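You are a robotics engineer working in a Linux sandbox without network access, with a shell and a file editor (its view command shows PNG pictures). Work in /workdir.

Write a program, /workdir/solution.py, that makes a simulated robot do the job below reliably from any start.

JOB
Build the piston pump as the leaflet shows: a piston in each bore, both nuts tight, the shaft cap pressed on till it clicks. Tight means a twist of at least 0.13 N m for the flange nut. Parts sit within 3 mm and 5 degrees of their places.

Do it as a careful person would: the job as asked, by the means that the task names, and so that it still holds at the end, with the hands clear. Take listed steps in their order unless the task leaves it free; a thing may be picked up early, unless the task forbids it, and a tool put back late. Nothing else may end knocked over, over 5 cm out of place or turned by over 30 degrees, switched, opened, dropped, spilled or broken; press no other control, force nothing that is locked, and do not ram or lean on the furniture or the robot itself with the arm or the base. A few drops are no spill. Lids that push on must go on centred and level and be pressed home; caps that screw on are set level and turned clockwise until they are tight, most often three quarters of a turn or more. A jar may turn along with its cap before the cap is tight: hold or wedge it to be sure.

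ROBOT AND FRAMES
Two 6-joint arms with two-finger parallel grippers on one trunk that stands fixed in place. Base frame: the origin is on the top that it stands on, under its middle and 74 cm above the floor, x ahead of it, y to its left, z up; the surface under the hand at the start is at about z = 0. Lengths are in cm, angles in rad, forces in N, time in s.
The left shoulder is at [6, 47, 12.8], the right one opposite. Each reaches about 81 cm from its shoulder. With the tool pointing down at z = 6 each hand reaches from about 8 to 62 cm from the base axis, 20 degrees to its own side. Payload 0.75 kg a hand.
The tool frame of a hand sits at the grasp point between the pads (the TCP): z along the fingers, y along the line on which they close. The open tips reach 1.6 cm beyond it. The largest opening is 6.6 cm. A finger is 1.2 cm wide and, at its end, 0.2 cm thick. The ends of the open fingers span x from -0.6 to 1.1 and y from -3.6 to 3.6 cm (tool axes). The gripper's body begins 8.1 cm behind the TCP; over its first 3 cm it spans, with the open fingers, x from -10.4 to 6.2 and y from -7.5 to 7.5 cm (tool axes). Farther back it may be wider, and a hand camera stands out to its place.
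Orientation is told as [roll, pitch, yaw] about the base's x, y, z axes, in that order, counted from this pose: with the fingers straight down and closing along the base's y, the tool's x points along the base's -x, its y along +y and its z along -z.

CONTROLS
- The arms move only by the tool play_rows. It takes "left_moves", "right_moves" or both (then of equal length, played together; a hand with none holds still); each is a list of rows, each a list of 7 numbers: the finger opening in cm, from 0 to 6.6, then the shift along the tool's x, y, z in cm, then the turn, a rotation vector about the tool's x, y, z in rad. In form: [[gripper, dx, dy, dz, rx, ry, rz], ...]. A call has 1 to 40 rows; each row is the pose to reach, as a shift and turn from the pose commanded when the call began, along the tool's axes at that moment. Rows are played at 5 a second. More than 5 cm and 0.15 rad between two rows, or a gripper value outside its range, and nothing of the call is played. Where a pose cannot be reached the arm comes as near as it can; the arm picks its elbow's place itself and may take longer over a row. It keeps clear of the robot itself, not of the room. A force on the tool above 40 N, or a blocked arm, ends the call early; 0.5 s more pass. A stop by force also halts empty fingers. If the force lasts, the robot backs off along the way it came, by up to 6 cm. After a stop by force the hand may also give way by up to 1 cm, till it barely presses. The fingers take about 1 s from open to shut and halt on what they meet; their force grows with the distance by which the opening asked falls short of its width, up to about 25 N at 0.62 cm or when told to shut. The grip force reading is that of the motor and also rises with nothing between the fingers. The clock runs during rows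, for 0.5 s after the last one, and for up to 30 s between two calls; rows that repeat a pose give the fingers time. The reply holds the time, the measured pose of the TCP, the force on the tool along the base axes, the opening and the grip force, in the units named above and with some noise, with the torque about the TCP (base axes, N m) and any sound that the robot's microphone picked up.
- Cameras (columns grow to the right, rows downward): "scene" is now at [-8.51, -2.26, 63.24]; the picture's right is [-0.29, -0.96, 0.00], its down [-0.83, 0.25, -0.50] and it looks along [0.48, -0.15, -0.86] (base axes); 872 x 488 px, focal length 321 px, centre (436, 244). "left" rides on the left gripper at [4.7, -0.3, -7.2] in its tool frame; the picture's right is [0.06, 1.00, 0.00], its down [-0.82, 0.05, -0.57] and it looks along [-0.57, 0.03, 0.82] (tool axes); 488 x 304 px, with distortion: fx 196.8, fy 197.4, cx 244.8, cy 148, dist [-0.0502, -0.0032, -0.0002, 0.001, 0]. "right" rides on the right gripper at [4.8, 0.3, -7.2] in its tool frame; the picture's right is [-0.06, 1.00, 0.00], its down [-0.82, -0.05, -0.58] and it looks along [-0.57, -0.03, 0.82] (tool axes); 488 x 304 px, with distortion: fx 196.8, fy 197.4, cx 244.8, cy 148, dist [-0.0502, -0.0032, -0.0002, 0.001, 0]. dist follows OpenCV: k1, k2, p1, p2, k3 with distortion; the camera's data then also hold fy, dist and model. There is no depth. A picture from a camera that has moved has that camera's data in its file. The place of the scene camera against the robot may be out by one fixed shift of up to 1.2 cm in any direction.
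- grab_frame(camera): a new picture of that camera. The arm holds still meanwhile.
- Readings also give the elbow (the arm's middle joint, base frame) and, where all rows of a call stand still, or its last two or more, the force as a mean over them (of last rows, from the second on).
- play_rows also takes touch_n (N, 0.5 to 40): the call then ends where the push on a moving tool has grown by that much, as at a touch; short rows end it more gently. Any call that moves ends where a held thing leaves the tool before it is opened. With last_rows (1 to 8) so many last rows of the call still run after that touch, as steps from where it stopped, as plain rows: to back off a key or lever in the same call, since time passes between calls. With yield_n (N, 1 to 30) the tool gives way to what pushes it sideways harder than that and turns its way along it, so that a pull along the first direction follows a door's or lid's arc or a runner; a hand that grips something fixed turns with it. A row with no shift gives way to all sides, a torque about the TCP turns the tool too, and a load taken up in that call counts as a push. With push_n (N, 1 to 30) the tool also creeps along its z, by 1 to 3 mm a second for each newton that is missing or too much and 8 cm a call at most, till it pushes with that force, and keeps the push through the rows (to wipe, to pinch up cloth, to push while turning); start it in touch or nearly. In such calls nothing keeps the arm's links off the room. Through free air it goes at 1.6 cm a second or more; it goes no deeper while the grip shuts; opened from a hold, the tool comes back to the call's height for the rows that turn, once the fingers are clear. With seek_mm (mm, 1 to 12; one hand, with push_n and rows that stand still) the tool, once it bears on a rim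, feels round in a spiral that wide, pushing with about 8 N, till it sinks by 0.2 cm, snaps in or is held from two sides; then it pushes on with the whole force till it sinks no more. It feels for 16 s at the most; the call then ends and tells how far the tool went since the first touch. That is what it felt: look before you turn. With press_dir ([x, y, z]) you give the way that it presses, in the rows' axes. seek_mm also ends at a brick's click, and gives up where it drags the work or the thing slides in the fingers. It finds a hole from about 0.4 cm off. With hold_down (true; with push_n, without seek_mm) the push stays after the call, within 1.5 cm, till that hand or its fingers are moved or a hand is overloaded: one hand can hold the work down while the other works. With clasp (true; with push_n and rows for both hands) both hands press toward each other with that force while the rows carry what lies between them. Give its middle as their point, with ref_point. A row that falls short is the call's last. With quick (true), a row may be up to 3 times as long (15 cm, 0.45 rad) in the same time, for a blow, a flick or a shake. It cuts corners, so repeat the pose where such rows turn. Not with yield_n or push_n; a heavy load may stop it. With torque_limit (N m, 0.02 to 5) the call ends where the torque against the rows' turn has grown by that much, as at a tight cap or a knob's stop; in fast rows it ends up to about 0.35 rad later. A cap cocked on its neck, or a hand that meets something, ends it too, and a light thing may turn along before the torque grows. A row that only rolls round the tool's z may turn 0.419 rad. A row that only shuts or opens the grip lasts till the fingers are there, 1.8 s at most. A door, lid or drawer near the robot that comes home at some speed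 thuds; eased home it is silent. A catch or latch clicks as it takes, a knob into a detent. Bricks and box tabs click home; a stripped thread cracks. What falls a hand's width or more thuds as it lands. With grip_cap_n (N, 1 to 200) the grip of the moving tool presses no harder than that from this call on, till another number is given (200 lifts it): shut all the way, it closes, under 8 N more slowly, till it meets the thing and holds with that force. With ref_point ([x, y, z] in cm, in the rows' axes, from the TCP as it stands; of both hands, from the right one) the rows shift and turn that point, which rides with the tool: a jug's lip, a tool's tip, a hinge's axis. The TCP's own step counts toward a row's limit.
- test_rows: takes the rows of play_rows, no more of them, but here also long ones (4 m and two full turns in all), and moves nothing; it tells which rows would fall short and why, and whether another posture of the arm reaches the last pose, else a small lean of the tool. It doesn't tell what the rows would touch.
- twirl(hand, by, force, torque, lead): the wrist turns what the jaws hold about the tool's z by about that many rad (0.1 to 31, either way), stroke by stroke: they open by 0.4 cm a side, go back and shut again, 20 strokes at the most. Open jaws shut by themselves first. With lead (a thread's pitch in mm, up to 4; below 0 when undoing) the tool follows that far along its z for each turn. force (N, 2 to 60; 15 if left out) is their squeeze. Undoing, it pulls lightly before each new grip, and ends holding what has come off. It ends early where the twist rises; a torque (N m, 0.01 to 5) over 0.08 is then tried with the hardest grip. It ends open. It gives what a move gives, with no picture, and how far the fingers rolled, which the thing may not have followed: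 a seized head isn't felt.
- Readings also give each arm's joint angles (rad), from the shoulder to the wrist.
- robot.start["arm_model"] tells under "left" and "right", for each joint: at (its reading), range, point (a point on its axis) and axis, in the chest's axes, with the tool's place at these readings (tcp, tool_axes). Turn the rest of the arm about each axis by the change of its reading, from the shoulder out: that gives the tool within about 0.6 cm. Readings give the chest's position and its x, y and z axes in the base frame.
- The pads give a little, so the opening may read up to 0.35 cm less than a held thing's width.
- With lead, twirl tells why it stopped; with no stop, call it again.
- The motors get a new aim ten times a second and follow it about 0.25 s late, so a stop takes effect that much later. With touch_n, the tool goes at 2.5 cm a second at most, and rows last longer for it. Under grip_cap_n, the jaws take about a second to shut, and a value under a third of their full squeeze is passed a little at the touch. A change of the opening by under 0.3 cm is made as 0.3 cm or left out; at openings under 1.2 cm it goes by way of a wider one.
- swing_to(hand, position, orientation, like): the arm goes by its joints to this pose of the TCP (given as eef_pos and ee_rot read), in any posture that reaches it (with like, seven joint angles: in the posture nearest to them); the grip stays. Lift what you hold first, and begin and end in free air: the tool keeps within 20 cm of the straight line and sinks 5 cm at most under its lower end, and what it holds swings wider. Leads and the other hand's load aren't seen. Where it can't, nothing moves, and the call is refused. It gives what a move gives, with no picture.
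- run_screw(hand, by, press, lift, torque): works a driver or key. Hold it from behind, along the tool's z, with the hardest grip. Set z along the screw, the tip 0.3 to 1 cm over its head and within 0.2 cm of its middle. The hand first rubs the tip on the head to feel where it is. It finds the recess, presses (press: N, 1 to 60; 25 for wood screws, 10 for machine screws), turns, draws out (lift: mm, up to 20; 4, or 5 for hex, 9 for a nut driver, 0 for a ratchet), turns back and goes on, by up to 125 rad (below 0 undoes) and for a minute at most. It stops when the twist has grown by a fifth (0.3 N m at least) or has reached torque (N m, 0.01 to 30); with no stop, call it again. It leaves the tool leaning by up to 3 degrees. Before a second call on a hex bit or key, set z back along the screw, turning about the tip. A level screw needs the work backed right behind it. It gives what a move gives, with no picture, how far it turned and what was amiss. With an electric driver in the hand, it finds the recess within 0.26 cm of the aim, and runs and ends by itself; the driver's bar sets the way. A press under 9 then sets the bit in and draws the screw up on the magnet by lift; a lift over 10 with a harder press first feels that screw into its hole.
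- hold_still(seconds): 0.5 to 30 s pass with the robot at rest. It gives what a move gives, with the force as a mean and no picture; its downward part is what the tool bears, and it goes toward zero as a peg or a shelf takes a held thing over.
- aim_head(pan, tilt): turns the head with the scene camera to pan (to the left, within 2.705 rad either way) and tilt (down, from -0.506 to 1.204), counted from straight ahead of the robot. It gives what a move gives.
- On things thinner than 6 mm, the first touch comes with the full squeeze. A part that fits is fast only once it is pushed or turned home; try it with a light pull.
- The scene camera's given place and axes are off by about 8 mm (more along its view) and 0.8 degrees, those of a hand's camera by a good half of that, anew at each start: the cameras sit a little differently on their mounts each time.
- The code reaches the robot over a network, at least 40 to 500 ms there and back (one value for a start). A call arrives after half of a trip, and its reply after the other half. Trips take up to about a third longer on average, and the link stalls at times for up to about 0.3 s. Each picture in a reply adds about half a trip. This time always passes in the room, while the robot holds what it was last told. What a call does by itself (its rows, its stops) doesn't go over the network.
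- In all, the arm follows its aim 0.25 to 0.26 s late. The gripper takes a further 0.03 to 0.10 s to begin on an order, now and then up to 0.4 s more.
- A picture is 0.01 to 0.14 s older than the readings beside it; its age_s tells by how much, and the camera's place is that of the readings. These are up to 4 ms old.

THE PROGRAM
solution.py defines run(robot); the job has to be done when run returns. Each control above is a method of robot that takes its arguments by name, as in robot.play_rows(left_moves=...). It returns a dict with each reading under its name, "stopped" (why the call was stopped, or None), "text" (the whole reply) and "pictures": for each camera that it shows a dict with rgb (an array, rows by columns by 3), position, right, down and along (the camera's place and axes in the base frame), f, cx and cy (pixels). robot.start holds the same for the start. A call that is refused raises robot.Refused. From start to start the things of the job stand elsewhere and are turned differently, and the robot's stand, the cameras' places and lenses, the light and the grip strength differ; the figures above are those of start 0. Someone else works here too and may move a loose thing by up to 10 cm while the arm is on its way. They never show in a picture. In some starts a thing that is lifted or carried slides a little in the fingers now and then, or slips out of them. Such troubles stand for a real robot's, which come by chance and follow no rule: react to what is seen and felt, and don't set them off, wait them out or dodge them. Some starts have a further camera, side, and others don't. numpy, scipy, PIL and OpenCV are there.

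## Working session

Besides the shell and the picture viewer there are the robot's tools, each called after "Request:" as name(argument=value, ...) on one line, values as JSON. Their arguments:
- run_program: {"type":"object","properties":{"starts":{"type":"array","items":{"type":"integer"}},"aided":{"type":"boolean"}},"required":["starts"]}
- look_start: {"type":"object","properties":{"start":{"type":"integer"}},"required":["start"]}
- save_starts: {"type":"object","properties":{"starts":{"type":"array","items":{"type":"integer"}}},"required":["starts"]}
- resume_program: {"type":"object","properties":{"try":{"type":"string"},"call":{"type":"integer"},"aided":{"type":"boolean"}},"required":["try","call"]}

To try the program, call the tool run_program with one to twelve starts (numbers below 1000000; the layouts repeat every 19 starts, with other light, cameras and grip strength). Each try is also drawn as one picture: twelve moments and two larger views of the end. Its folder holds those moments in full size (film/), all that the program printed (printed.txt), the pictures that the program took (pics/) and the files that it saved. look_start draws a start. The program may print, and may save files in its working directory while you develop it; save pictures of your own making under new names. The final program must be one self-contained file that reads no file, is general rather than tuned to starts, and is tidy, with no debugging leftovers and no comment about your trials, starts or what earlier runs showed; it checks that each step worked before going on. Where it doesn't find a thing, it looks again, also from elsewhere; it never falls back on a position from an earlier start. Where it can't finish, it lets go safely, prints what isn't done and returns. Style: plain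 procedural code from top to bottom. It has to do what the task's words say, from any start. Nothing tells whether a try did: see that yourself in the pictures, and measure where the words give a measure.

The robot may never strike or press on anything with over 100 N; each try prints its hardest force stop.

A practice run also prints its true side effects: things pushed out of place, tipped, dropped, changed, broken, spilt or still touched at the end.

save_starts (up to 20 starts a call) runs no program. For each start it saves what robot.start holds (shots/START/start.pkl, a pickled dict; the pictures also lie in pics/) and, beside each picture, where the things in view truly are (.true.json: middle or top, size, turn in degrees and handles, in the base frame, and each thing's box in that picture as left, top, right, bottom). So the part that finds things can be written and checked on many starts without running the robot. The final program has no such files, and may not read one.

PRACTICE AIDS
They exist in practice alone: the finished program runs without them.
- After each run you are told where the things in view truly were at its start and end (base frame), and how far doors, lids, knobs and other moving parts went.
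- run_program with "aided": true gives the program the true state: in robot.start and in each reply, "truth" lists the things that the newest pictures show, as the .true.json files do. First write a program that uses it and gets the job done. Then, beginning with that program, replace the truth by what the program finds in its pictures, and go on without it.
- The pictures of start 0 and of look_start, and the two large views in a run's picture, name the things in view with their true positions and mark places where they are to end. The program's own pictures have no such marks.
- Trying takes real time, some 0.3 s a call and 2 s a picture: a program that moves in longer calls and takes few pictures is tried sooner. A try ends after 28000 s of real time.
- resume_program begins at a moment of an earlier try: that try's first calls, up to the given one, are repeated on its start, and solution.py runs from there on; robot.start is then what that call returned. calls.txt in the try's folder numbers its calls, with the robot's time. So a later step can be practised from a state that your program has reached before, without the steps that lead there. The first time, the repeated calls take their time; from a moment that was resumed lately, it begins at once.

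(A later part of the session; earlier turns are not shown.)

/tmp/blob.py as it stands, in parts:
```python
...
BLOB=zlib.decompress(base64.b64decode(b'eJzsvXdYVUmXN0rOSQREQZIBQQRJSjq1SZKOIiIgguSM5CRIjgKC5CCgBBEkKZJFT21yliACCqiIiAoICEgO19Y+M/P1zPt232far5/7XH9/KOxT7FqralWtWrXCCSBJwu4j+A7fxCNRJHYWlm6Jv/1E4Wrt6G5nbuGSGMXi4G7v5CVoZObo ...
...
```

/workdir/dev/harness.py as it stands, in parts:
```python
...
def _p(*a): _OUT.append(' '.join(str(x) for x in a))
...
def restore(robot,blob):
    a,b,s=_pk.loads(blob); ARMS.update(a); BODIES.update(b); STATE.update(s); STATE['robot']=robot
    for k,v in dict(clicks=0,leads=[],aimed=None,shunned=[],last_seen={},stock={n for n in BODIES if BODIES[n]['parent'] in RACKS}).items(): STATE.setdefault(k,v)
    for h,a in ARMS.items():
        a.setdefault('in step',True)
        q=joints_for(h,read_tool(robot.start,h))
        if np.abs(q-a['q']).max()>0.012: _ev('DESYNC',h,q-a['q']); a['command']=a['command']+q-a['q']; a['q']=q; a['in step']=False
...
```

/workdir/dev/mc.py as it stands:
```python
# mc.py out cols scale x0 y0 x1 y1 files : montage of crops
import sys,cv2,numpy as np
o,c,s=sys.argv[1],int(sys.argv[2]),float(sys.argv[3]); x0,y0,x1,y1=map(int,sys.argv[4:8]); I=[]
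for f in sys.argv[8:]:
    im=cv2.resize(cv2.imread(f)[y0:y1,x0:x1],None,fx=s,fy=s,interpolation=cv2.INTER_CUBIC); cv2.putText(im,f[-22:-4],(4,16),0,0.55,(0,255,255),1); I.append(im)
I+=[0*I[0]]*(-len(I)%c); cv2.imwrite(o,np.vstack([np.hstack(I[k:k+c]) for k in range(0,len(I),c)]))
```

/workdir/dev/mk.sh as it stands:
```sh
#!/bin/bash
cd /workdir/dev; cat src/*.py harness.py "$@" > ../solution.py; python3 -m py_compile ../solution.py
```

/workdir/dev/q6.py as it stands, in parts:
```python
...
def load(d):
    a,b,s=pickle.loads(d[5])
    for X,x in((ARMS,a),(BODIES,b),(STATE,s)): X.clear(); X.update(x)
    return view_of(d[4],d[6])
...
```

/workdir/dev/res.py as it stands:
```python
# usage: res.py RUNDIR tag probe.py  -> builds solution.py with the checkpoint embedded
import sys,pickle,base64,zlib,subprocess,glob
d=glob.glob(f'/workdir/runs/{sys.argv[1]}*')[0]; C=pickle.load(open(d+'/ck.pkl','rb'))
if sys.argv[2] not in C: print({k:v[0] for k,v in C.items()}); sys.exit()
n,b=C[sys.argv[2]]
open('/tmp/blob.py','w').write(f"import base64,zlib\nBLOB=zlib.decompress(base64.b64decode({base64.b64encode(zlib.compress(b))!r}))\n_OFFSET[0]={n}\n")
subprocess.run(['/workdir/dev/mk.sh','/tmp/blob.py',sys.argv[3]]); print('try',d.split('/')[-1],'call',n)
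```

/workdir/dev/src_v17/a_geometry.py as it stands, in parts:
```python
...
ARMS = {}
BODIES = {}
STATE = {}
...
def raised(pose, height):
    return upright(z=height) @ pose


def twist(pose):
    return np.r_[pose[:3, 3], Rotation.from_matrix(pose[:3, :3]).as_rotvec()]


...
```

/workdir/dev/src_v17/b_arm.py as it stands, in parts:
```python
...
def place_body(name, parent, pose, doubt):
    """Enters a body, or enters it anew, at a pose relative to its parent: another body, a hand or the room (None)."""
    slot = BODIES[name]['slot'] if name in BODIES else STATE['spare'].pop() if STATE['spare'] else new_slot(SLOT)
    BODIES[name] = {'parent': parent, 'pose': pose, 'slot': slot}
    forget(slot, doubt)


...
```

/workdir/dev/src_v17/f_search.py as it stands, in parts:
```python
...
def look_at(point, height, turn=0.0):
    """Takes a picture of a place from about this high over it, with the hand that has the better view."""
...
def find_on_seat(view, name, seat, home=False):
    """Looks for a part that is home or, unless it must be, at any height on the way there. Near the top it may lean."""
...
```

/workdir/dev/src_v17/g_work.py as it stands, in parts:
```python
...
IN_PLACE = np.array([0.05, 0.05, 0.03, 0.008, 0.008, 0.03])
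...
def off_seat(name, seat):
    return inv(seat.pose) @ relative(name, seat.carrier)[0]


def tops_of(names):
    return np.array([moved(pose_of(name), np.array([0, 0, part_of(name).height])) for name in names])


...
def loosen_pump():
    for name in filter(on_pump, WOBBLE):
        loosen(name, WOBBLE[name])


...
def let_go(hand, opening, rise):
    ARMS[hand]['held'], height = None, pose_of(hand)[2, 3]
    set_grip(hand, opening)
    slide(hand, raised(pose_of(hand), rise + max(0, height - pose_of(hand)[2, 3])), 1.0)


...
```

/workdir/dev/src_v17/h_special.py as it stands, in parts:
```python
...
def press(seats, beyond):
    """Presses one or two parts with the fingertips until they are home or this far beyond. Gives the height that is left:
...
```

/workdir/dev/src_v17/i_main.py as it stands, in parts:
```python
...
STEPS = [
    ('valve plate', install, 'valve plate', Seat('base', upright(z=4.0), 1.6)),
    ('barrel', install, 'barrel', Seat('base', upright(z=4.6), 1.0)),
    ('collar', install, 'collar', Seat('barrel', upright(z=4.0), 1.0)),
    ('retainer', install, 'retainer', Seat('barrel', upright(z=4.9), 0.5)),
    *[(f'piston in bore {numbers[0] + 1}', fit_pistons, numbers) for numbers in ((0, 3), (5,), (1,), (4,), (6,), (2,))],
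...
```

```bash
cd /workdir/dev; cat > upto.py <<'E'
"""upto.py SRC RUN TAG STEP N: replays from a checkpoint with the code it ran; adds a checkpoint 'atN' (state before call N+1)."""
import sys,glob,pickle,types
src,run_,tag,step,N=sys.argv[1:6]; N=int(N)
exec(compile(''.join(open(f).read() for f in sorted(glob.glob('/workdir/dev/%s/*.py'%src))),'src','exec'))
d='/workdir/runs/%s/'%run_; L=pickle.load(open(d+'log.pkl','rb')); C=pickle.load(open(d+'ck.pkl','rb')); pos=[C[tag][0]]
for D,x in zip((ARMS,BODIES,STATE),pickle.loads(C[tag][1])): D.update(x)
class Refused(Exception): pass
class Done(BaseException): pass
def mk(n):
    def f(**kw):
        if pos[0]==N: raise Done
        pos[0]+=1; m,k,r=L[pos[0]]
        assert m==n,(pos,m,n)
        if isinstance(r,str): raise Refused(r)
        return r
    return f
STATE['robot']=types.SimpleNamespace(start=L[0][2],Refused=Refused,**{n:mk(n) for n in('play_rows','grab_frame','swing_to','hold_still')})
try:
    for _,action,*a in STEPS[int(step):]: action(*a)
except Done:
    C['at%d'%N]=(N,pickle.dumps((ARMS,BODIES,{k:x for k,x in STATE.items() if k!='robot'}))); pickle.dump(C,open(d+'ck.pkl','wb')); print('saved at',N)
E
python3 upto.py src_v17 080_start121 s11 12 530; python3 upto.py src_v17 080_start124 s11 12 497; python3 upto.py src_v17 074_start98 s11 12 627 2>&1 | tail -1; cat src/d_find.py | sed -n 1,232p
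```

```text
saved at 530
saved at 497
AssertionError: ([627], 'grab_frame', 'play_rows')
# ---------------------------------------------------------------- finding things

ON_TABLE = (5, 5, 0.02, 0.001, 0.001, 0.3)
IN_RACK = (0.05, 0.05, 0.02, 0.005, 0.005, 0.05)
SEATED = (0.06, 0.06, 0.03, 0.015, 0.015, 0.2)
GUIDED = (0.06, 0.06, 0.25, 0.012, 0.012, 0.2)
PERCHED = (0.08, 0.08, 0.15, 0.07, 0.07, 0.2)
NUDGED = np.array([0.5, 0.5, 0.02, 0.003, 0.003, 0.08])
PAINTED = {'base': ('blue', 22, 12), 'plate rack': ('green', 25, 8), 'piston rack': ('green', 17, 8.4),
           'shaft rack': ('green', 16, 9)}
HUES = {'green': (80, 185), 'blue': (195, 240)}
LANDMARKS = (*PAINTED, 'barrel', 'housing')


def camera_of(view):
    return true_tool(view['hand'], view['q']) @ BODIES[view['camera']]['pose']


def on_plane(view, pixels, height):
    camera = pose_of(view['camera'])
    rays = np.c_[(pixels - view['centre']) / view['focal'], np.ones(len(pixels))] @ camera[:3, :3].T
    return camera[:3, 3] + rays * (height - camera[2, 3]) / np.minimum(rays[:, 2:], -0.01)


def in_work_area(points, margin=0):
    reach = np.min([norm(points[..., :2] - arm['shoulder'][:2], axis=-1) for arm in ARMS.values()], 0)
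    return (reach < 76 + margin) & (np.abs(points[..., 1]) < 62)


def painted(view, colour):
    hue, saturation, value = cv2.split(cv2.cvtColor(np.maximum(view['image'], 0), cv2.COLOR_RGB2HSV))
    mask = (hue > HUES[colour][0]) & (hue < HUES[colour][1]) & (saturation > 0.2) & (value > 35) & (view['valid'] > 0)
    return mask.astype(np.uint8)


def ends_painted(view, name, pose):
    """From -1 to 1: whether a rack's paint reaches to its ends and no farther. By their edges alone, the sockets of a
    rack that is turned round and shifted can fit nearly as well."""
    colour, length, width = PAINTED[name]
    mask, across = painted(view, colour).astype(np.float32), np.linspace(-0.4, 0.4, 7) * width
    inside, outside = (moved(pose, grid(np.array([-1, 1]) * (length / 2 + beyond), across, (z,)))
                       for beyond, z in ((-0.6, 1.2), (0.8, 0)))
    return sample(mask, project(view, inside)[None]).mean() - sample(mask, project(view, outside)[None]).mean()


def patches(view, colour):
    """Patches of a paint as rectangles on the table: middle, direction, length and width."""
    mask = cv2.morphologyEx(painted(view, colour), cv2.MORPH_CLOSE, np.ones((3, 3)))
    found = []
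    for contour in cv2.findContours(mask, cv2.RETR_EXTERNAL, cv2.CHAIN_APPROX_NONE)[0]:
        points = on_plane(view, contour[:, 0], 1.2)
        if cv2.contourArea(contour) > 150 and in_work_area(points).all():
            middle, sides, angle = cv2.minAreaRect(points[:, :2].astype(np.float32))
            if 4 < min(sides) < 18 and 8 < max(sides) < 31:
                found.append((np.array(middle), np.radians(angle + 90 * (sides[1] > sides[0])), max(sides), min(sides)))
    return found


def drop_body(name):
    for child in children(name):
        drop_body(child)
    STATE['spare'].append(BODIES.pop(name)['slot'])


def lose(name):
    """Forgets a thing that is not where it was, but not where to begin looking for it."""
    STATE['leads'] = [lead for lead in STATE['leads'] if lead[1] != name]
    if name in BODIES:
        STATE['last_seen'].update(dict.fromkeys([name, *children(name)], pose_of(name)[:3, 3]))
        drop_body(name)


def enter(name, pose):
    """Enters a thing that stands on the table, a rack together with its parts."""
    place_body(name, None, pose, ON_TABLE)
    for part, position in RACKS.get(name, {}).items():
        if part in STATE['stock']:
            place_body(part, name, frame(position), IN_RACK)


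def choose(view, guesses):
    """Tries (name, pose) guesses on a picture and keeps the best, if it is good and clearly the best at its place.
    Guesses that are nearly good enough become leads for a closer look."""
    results = []
    for name, pose in guesses:
        enter(name, pose)
        found = best_fit(view, name, (0.6, 0.6, 0.6, 0.03, 0.03, 0.05))
        drop_body(name)
        if found['merit'] > 0.38 and found['share'] > 0.6:
            bonus = 0.2 * ends_painted(view, name, found['pose']) if name in RACKS else 0
            results.append((found['merit'] + bonus, name, pose, found))
    results.sort(key=lambda result: -result[0])
    for rank, name, pose, found in results[:1]:
        rivals = [other[0] for other in results if name in RACKS and norm(twist(inv(found['pose']) @ other[3]['pose'])) > 1.5]
        if found['merit'] > 0.5 and rank > max(rivals, default=0) + 0.08:
            enter(name, pose)
            take_in(name, view['camera'], found['pose'], found['cov'])
    STATE['leads'] += [(rank, name, pose[:3, 3]) for rank, name, pose, _ in results if name not in BODIES]


def seen_at(view, points, spots):
    """A body's points in the camera's frame, for each (x, y, z, yaw) spot in the room at which it may stand."""
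    flat = np.exp(1j * spots[:, 3:]) * (points[:, 0] + 1j * points[:, 1])
    return moved(inv(camera_of(view)), np.dstack([flat.real, flat.imag, points[:, 2] + 0 * flat.real]) + spots[:, None, :3])


def agreement(view, edges, spots, blur):
    """How well the picture bears out these edges at each spot."""
    scores = [[]]
    for first in range(0, len(spots), 4000):
        points, ahead = (seen_at(view, edges[:, :3] + step * edges[:, 3:], spots[first:first + 4000]) for step in (0, 0.1))
        pixels = project(view, points)
        along = project(view, ahead) - pixels
        weights = -doubled(along / (norm(along, axis=2, keepdims=True) + 1e-9))
        scores.append(((sample(edge_field(view, blur), pixels) * weights).sum(2) * (points[..., 2] > 2)).mean(1))
    return np.concatenate(scores)


def circles_of(edges):
    """The edges that stay the same as a part turns about its axis."""
    return edges[(np.abs((edges[:, :2] * edges[:, 3:5]).sum(1)) < 1e-6) & (edges[:, 5] == 0)]


def round_guesses(view, name, height=0.0):
    """Where on the table a round part may stand, judged by the circles on top of it."""
    rows, columns = np.mgrid[8:view['image'].shape[0] - 8:1.5, 8:view['image'].shape[1] - 8:1.5]
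    edges = np.vstack(pieces_of(shape_of_kind(name), 'edge'))
    top = edges[:, 2].max()
    circles = circles_of(edges[edges[:, 2] > 0.75 * top])
    points = on_plane(view, np.c_[columns.ravel(), rows.ravel()], height + top)
    points = points[in_work_area(points) & (norm(points - pose_of(view['camera'])[:3, 3], axis=1) < 70)]
    spots = np.c_[points[:, :2], np.full(len(points), height), np.zeros(len(points))]
    circles = circles[::1 + len(circles) // 60]
    scores = agreement(view, circles, spots, 0.8)
    guesses = []
    while len(guesses) < 6 and scores.max(initial=0) > 0.2:
        spot = spots[scores.argmax()]
        scores[norm(spots - spot, axis=1) < 1.5] = 0
        turned = spot + np.outer(np.arange(0, TURN / part_of(name).symmetry, 0.06), (0, 0, 0, 1))
        guesses.append(upright(*turned[agreement(view, edges[edges[:, 2] > 0], turned, 0.8).argmax()]))
    return guesses


def shape_of_kind(name):
    return SHAPES[kind_of(name)]


def places_of(names):
    return [pose_of(name)[:3, 3] for name in names if name in BODIES]


def is_near(point, places, distance):
    return any(norm(place[:2] - point[:2]) < distance for place in places)


def is_taken(point, name):
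    """Whether something other than this thing stands at a place on the table."""
    return clearance(np.array([[*point[:2], 0.5]]), obstacles([name, 'leaflet'])[1:]) < 1


def survey(view):
    """Fits the things that are known and looks for the others."""
    loose = [name for name in LANDMARKS if name in BODIES and BODIES[name]['parent'] is None]
    shares = {name: visible_edges(view, name)[1] for name in loose}
    for name in sorted(loose, key=lambda known: (known not in PAINTED, -shares[known])):
        plain = shares[name] > 0.75 and norm(relative(name, view['camera'])[0][:3, 3]) < 55
        if shares[name] > 0.4 and not fit(view, name, 0.42) and plain and name != 'base' and not track(view, name, NUDGED):
            lose(name)
    for colour in HUES:
        for middle, direction, length, width in patches(view, colour):
            names = [name for name, paint in PAINTED.items() if paint[0] == colour]
            missing = [name for name in names if name not in BODIES and not is_near(middle, places_of(names), 8)]
            # From above, the retainer on its rack looks like the barrel.
            if missing and 'barrel' in STATE['stock'] and is_near(middle, places_of(['barrel']), 5):
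                drop_body('barrel')
            choose(view, [(name, upright(*middle, 0, direction + flip) @ upright(shift))
                          for name in missing for flip in (0, np.pi) for shift in (-2, 0, 2)
                          if -1.5 < length - PAINTED[name][1] < 3 and -1.2 < width - PAINTED[name][2] < 4])
            STATE['leads'] += [(0.3, name, np.array([*middle, 0])) for name in missing]
    for name in ('barrel', 'housing'):
        if name in loose and name in BODIES and name in STATE['stock'] and is_taken(pose_of(name)[:3, 3], name):
            drop_body(name)
        if name not in BODIES:
            choose(view, [(name, pose) for pose in round_guesses(view, name) if not is_taken(pose[:3, 3], name)])


def print_map(view):
    """Positive where the picture shows printed paper, negative on bare floor and on colours."""
    _, saturation, value = cv2.split(cv2.cvtColor(np.maximum(view['image'], 0), cv2.COLOR_RGB2HSV))
    busy = cv2.blur((norm(view['fields'][0], axis=2) > 0.55).astype(np.float32), (13, 13))
    grey = np.clip((0.32 - cv2.GaussianBlur(saturation, (0, 0), 1.5)) / 0.06, 0, 1)
    rating = grey * np.clip(busy * 5 - 0.2, -0.2, 1) - (1 - grey)
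    return cv2.GaussianBlur((rating * (value > 50) * view['valid']).astype(np.float32), (0, 0), 3)


def find_leaflet(views):
    """Finds the leaflet's stand, so that the arms can keep clear of it. It stands behind the pump's base."""
    base = pose_of('base')
    spots = np.mgrid[-45:46:2.5, 10:61:2.5, 0:1, -0.8:0.81:0.1].reshape(4, -1).T
    spots = np.c_[moved(base, spots[:, :3]), spots[:, 3] + yaw_of(base)]
    face = np.array([(x, 15.3 * up, 26.4 * up) for x in np.linspace(-19, 19, 6) for up in (0.08, 0.36, 0.64, 0.92)])
    edges = np.vstack(pieces_of(SHAPES['leaflet'], 'edge'))
    maps = [print_map(view) for view in views]
    for blur, keep, scatter in ((0, 100, 2.0), (4, 60, 1.2), (2.5, 20, 0.6), (1.5, 10, 0.3), (0.8, 1, 0)):
        scores = 0
        for view, printed in zip(views, maps):
            points = seen_at(view, face, spots)
            scores += (sample(printed, project(view, points)) * (points[..., 2] > 2)).mean(1)
            scores += 1.5 * agreement(view, edges, spots, blur) if blur else 0
        spots = np.repeat(spots[np.argsort(-scores)[:keep]], 2000 // keep, 0)
        spots += RANDOM.standard_normal(spots.shape) * (1, 1, 0, 0.04) * scatter
    if scores.max() > 0.4:
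        place_body('leaflet', 'base', inv(base) @ upright(*spots[0]), np.full(6, 1e-4))
    return scores.max() > 0.4


def face_base(views):
    """The base's outline is the same either way round. Its yellow ports tell its front."""
    ports = np.array([(x, y, 2.4) for x in (-2.1, 2.1) for y in (-4.9, -4.5, -4.1)])
    front = 0
    for view in views:
        for side in (1, -1):
            points = moved(inv(camera_of(view)) @ pose_of('base'), ports * (1, side, 1))
            red, green, blue = sample(view['image'], project(view, points)[None])[0].T
            front += side * np.sum(np.maximum(2 * green - red - blue - 25, 0) * (red > green) * (points[:, 2] > 2))
    if front < 0:
        slot, signs = BODIES['base']['slot'], np.array([-1, -1, 1, -1, -1, 1])
        BODIES['base']['pose'] = BODIES['base']['pose'] @ upright(yaw=np.pi)
        STATE['cov'][slot, :] *= signs[:, None]
        STATE['cov'][:, slot] *= signs
```

```bash
cd /workdir/dev; cat > r14.py <<'E'
def main(robot):
    restore(robot,BLOB)
    name='bearing'; seat=STEPS[12][2][name]; hand=BODIES[name]['parent']
    _p('off',twist(off_seat(name,seat)))
    place_body(name, seat.carrier, raised(seat.pose, 5.0), IN_PLACE)
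    let_go(hand,4.5,4.0); loosen_pump()
    for turn in (0,0.8):
        v=look_at(tops_of(['shaft'])[0],6,turn); r=find_on_seat(v,name,seat)
    _p([t for t in STATE['reply'].get('truth',[]) if 'bearing' in str(t)])
    if r:
        g=globals(); old=is_seated; g['is_seated']=lambda *a:True
        _p('PRESSED',press({name:seat},0)); g['is_seated']=old
    look_at(tops_of(['shaft'])[0],6,0)
E
python3 res.py 080_start121 at530 r14.py
```

```text
try 080_start121 call 530
```

Request:
resume_program(try="080_start121", call=530)

```text
start 121: the program ran to its end; ended at 1044 s after 29 calls; force stops 1, the hardest at 40 N; side effects: none; picture: runs/081_start121/film.png
truly, at the start (base frame, cm): valve plate middle [37.0, 20.9, 2.7], turned -61.0 degrees; cylinder barrel middle [25.8, -19.5, 2.5], turned -121.0 degrees; guide collar middle [15.0, -21.7, 1.9], turned -119.0 degrees; retainer plate middle [41.2, 13.5, 2.6], turned -61.0 degrees; piston middle [7.3, 24.3, 3.6], turned -91.0 degrees; piston middle [7.3, 20.3, 3.6], turned -91.0 degrees; piston middle [7.2, 16.3, 3.6], turned -91.0 degrees; piston middle [7.2, 12.3, 3.6], turned -91.0 degrees; piston middle [11.3, 22.2, 3.6], turned -91.0 degrees; piston middle [11.2, 18.2, 3.6], turned -91.0 degrees; piston middle [11.2, 14.2, 3.6], turned -91.0 degrees; drive shaft middle [9.7, -31.3, 6.6], turned -119.0 degrees; thrust plate middle [45.4, 6.1, 2.7], turned -61.0 degrees; shaft bearing middle [12.2, -26.4, 1.8], turned -119.0 degrees; pump housing middle [40.2, -23.3, 4.9], turned -84.0 degrees; flange nut middle [10.8, -19.4, 1.9], turned -119.0 degrees
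truly, at the end (base frame, cm): valve plate middle [28.5, -5.0, 4.3], turned -90.0 degrees; cylinder barrel middle [28.5, -5.0, 7.1], turned -90.0 degrees; retainer plate middle [28.5, -4.9, 9.8], turned -90.0 degrees; drive shaft middle [28.5, -5.0, 11.0], turned -128.0 degrees; thrust plate middle [28.5, -5.0, 10.7], turned -51.0 degrees; shaft bearing middle [28.6, -4.8, 16.4], turned -136.0 degrees; pump housing middle [40.2, -23.3, 4.9], turned -84.0 degrees; flange nut middle [10.8, -19.4, 1.9], turned -119.0 degrees; flange nut middle [8.4, -23.8, 1.9], turned -119.0 degrees; shaft cap middle [5.8, -28.1, 2.2], turned -119.0 degrees; plate holder middle [41.2, 13.7, 1.4], turned -60.0 degrees; shaft holder middle [10.4, -25.5, 2.0], turned -119.0 degrees; piston holder middle [9.2, 18.3, 1.5], turned -91.0 degrees; leaflet middle [66.3, -1.1, 13.3], turned -85.0 degrees
554 STOPPED 554 stopped in row 13 (right hand): the force on the tool passed its limit at 40 N (the readin
559 END OK
```

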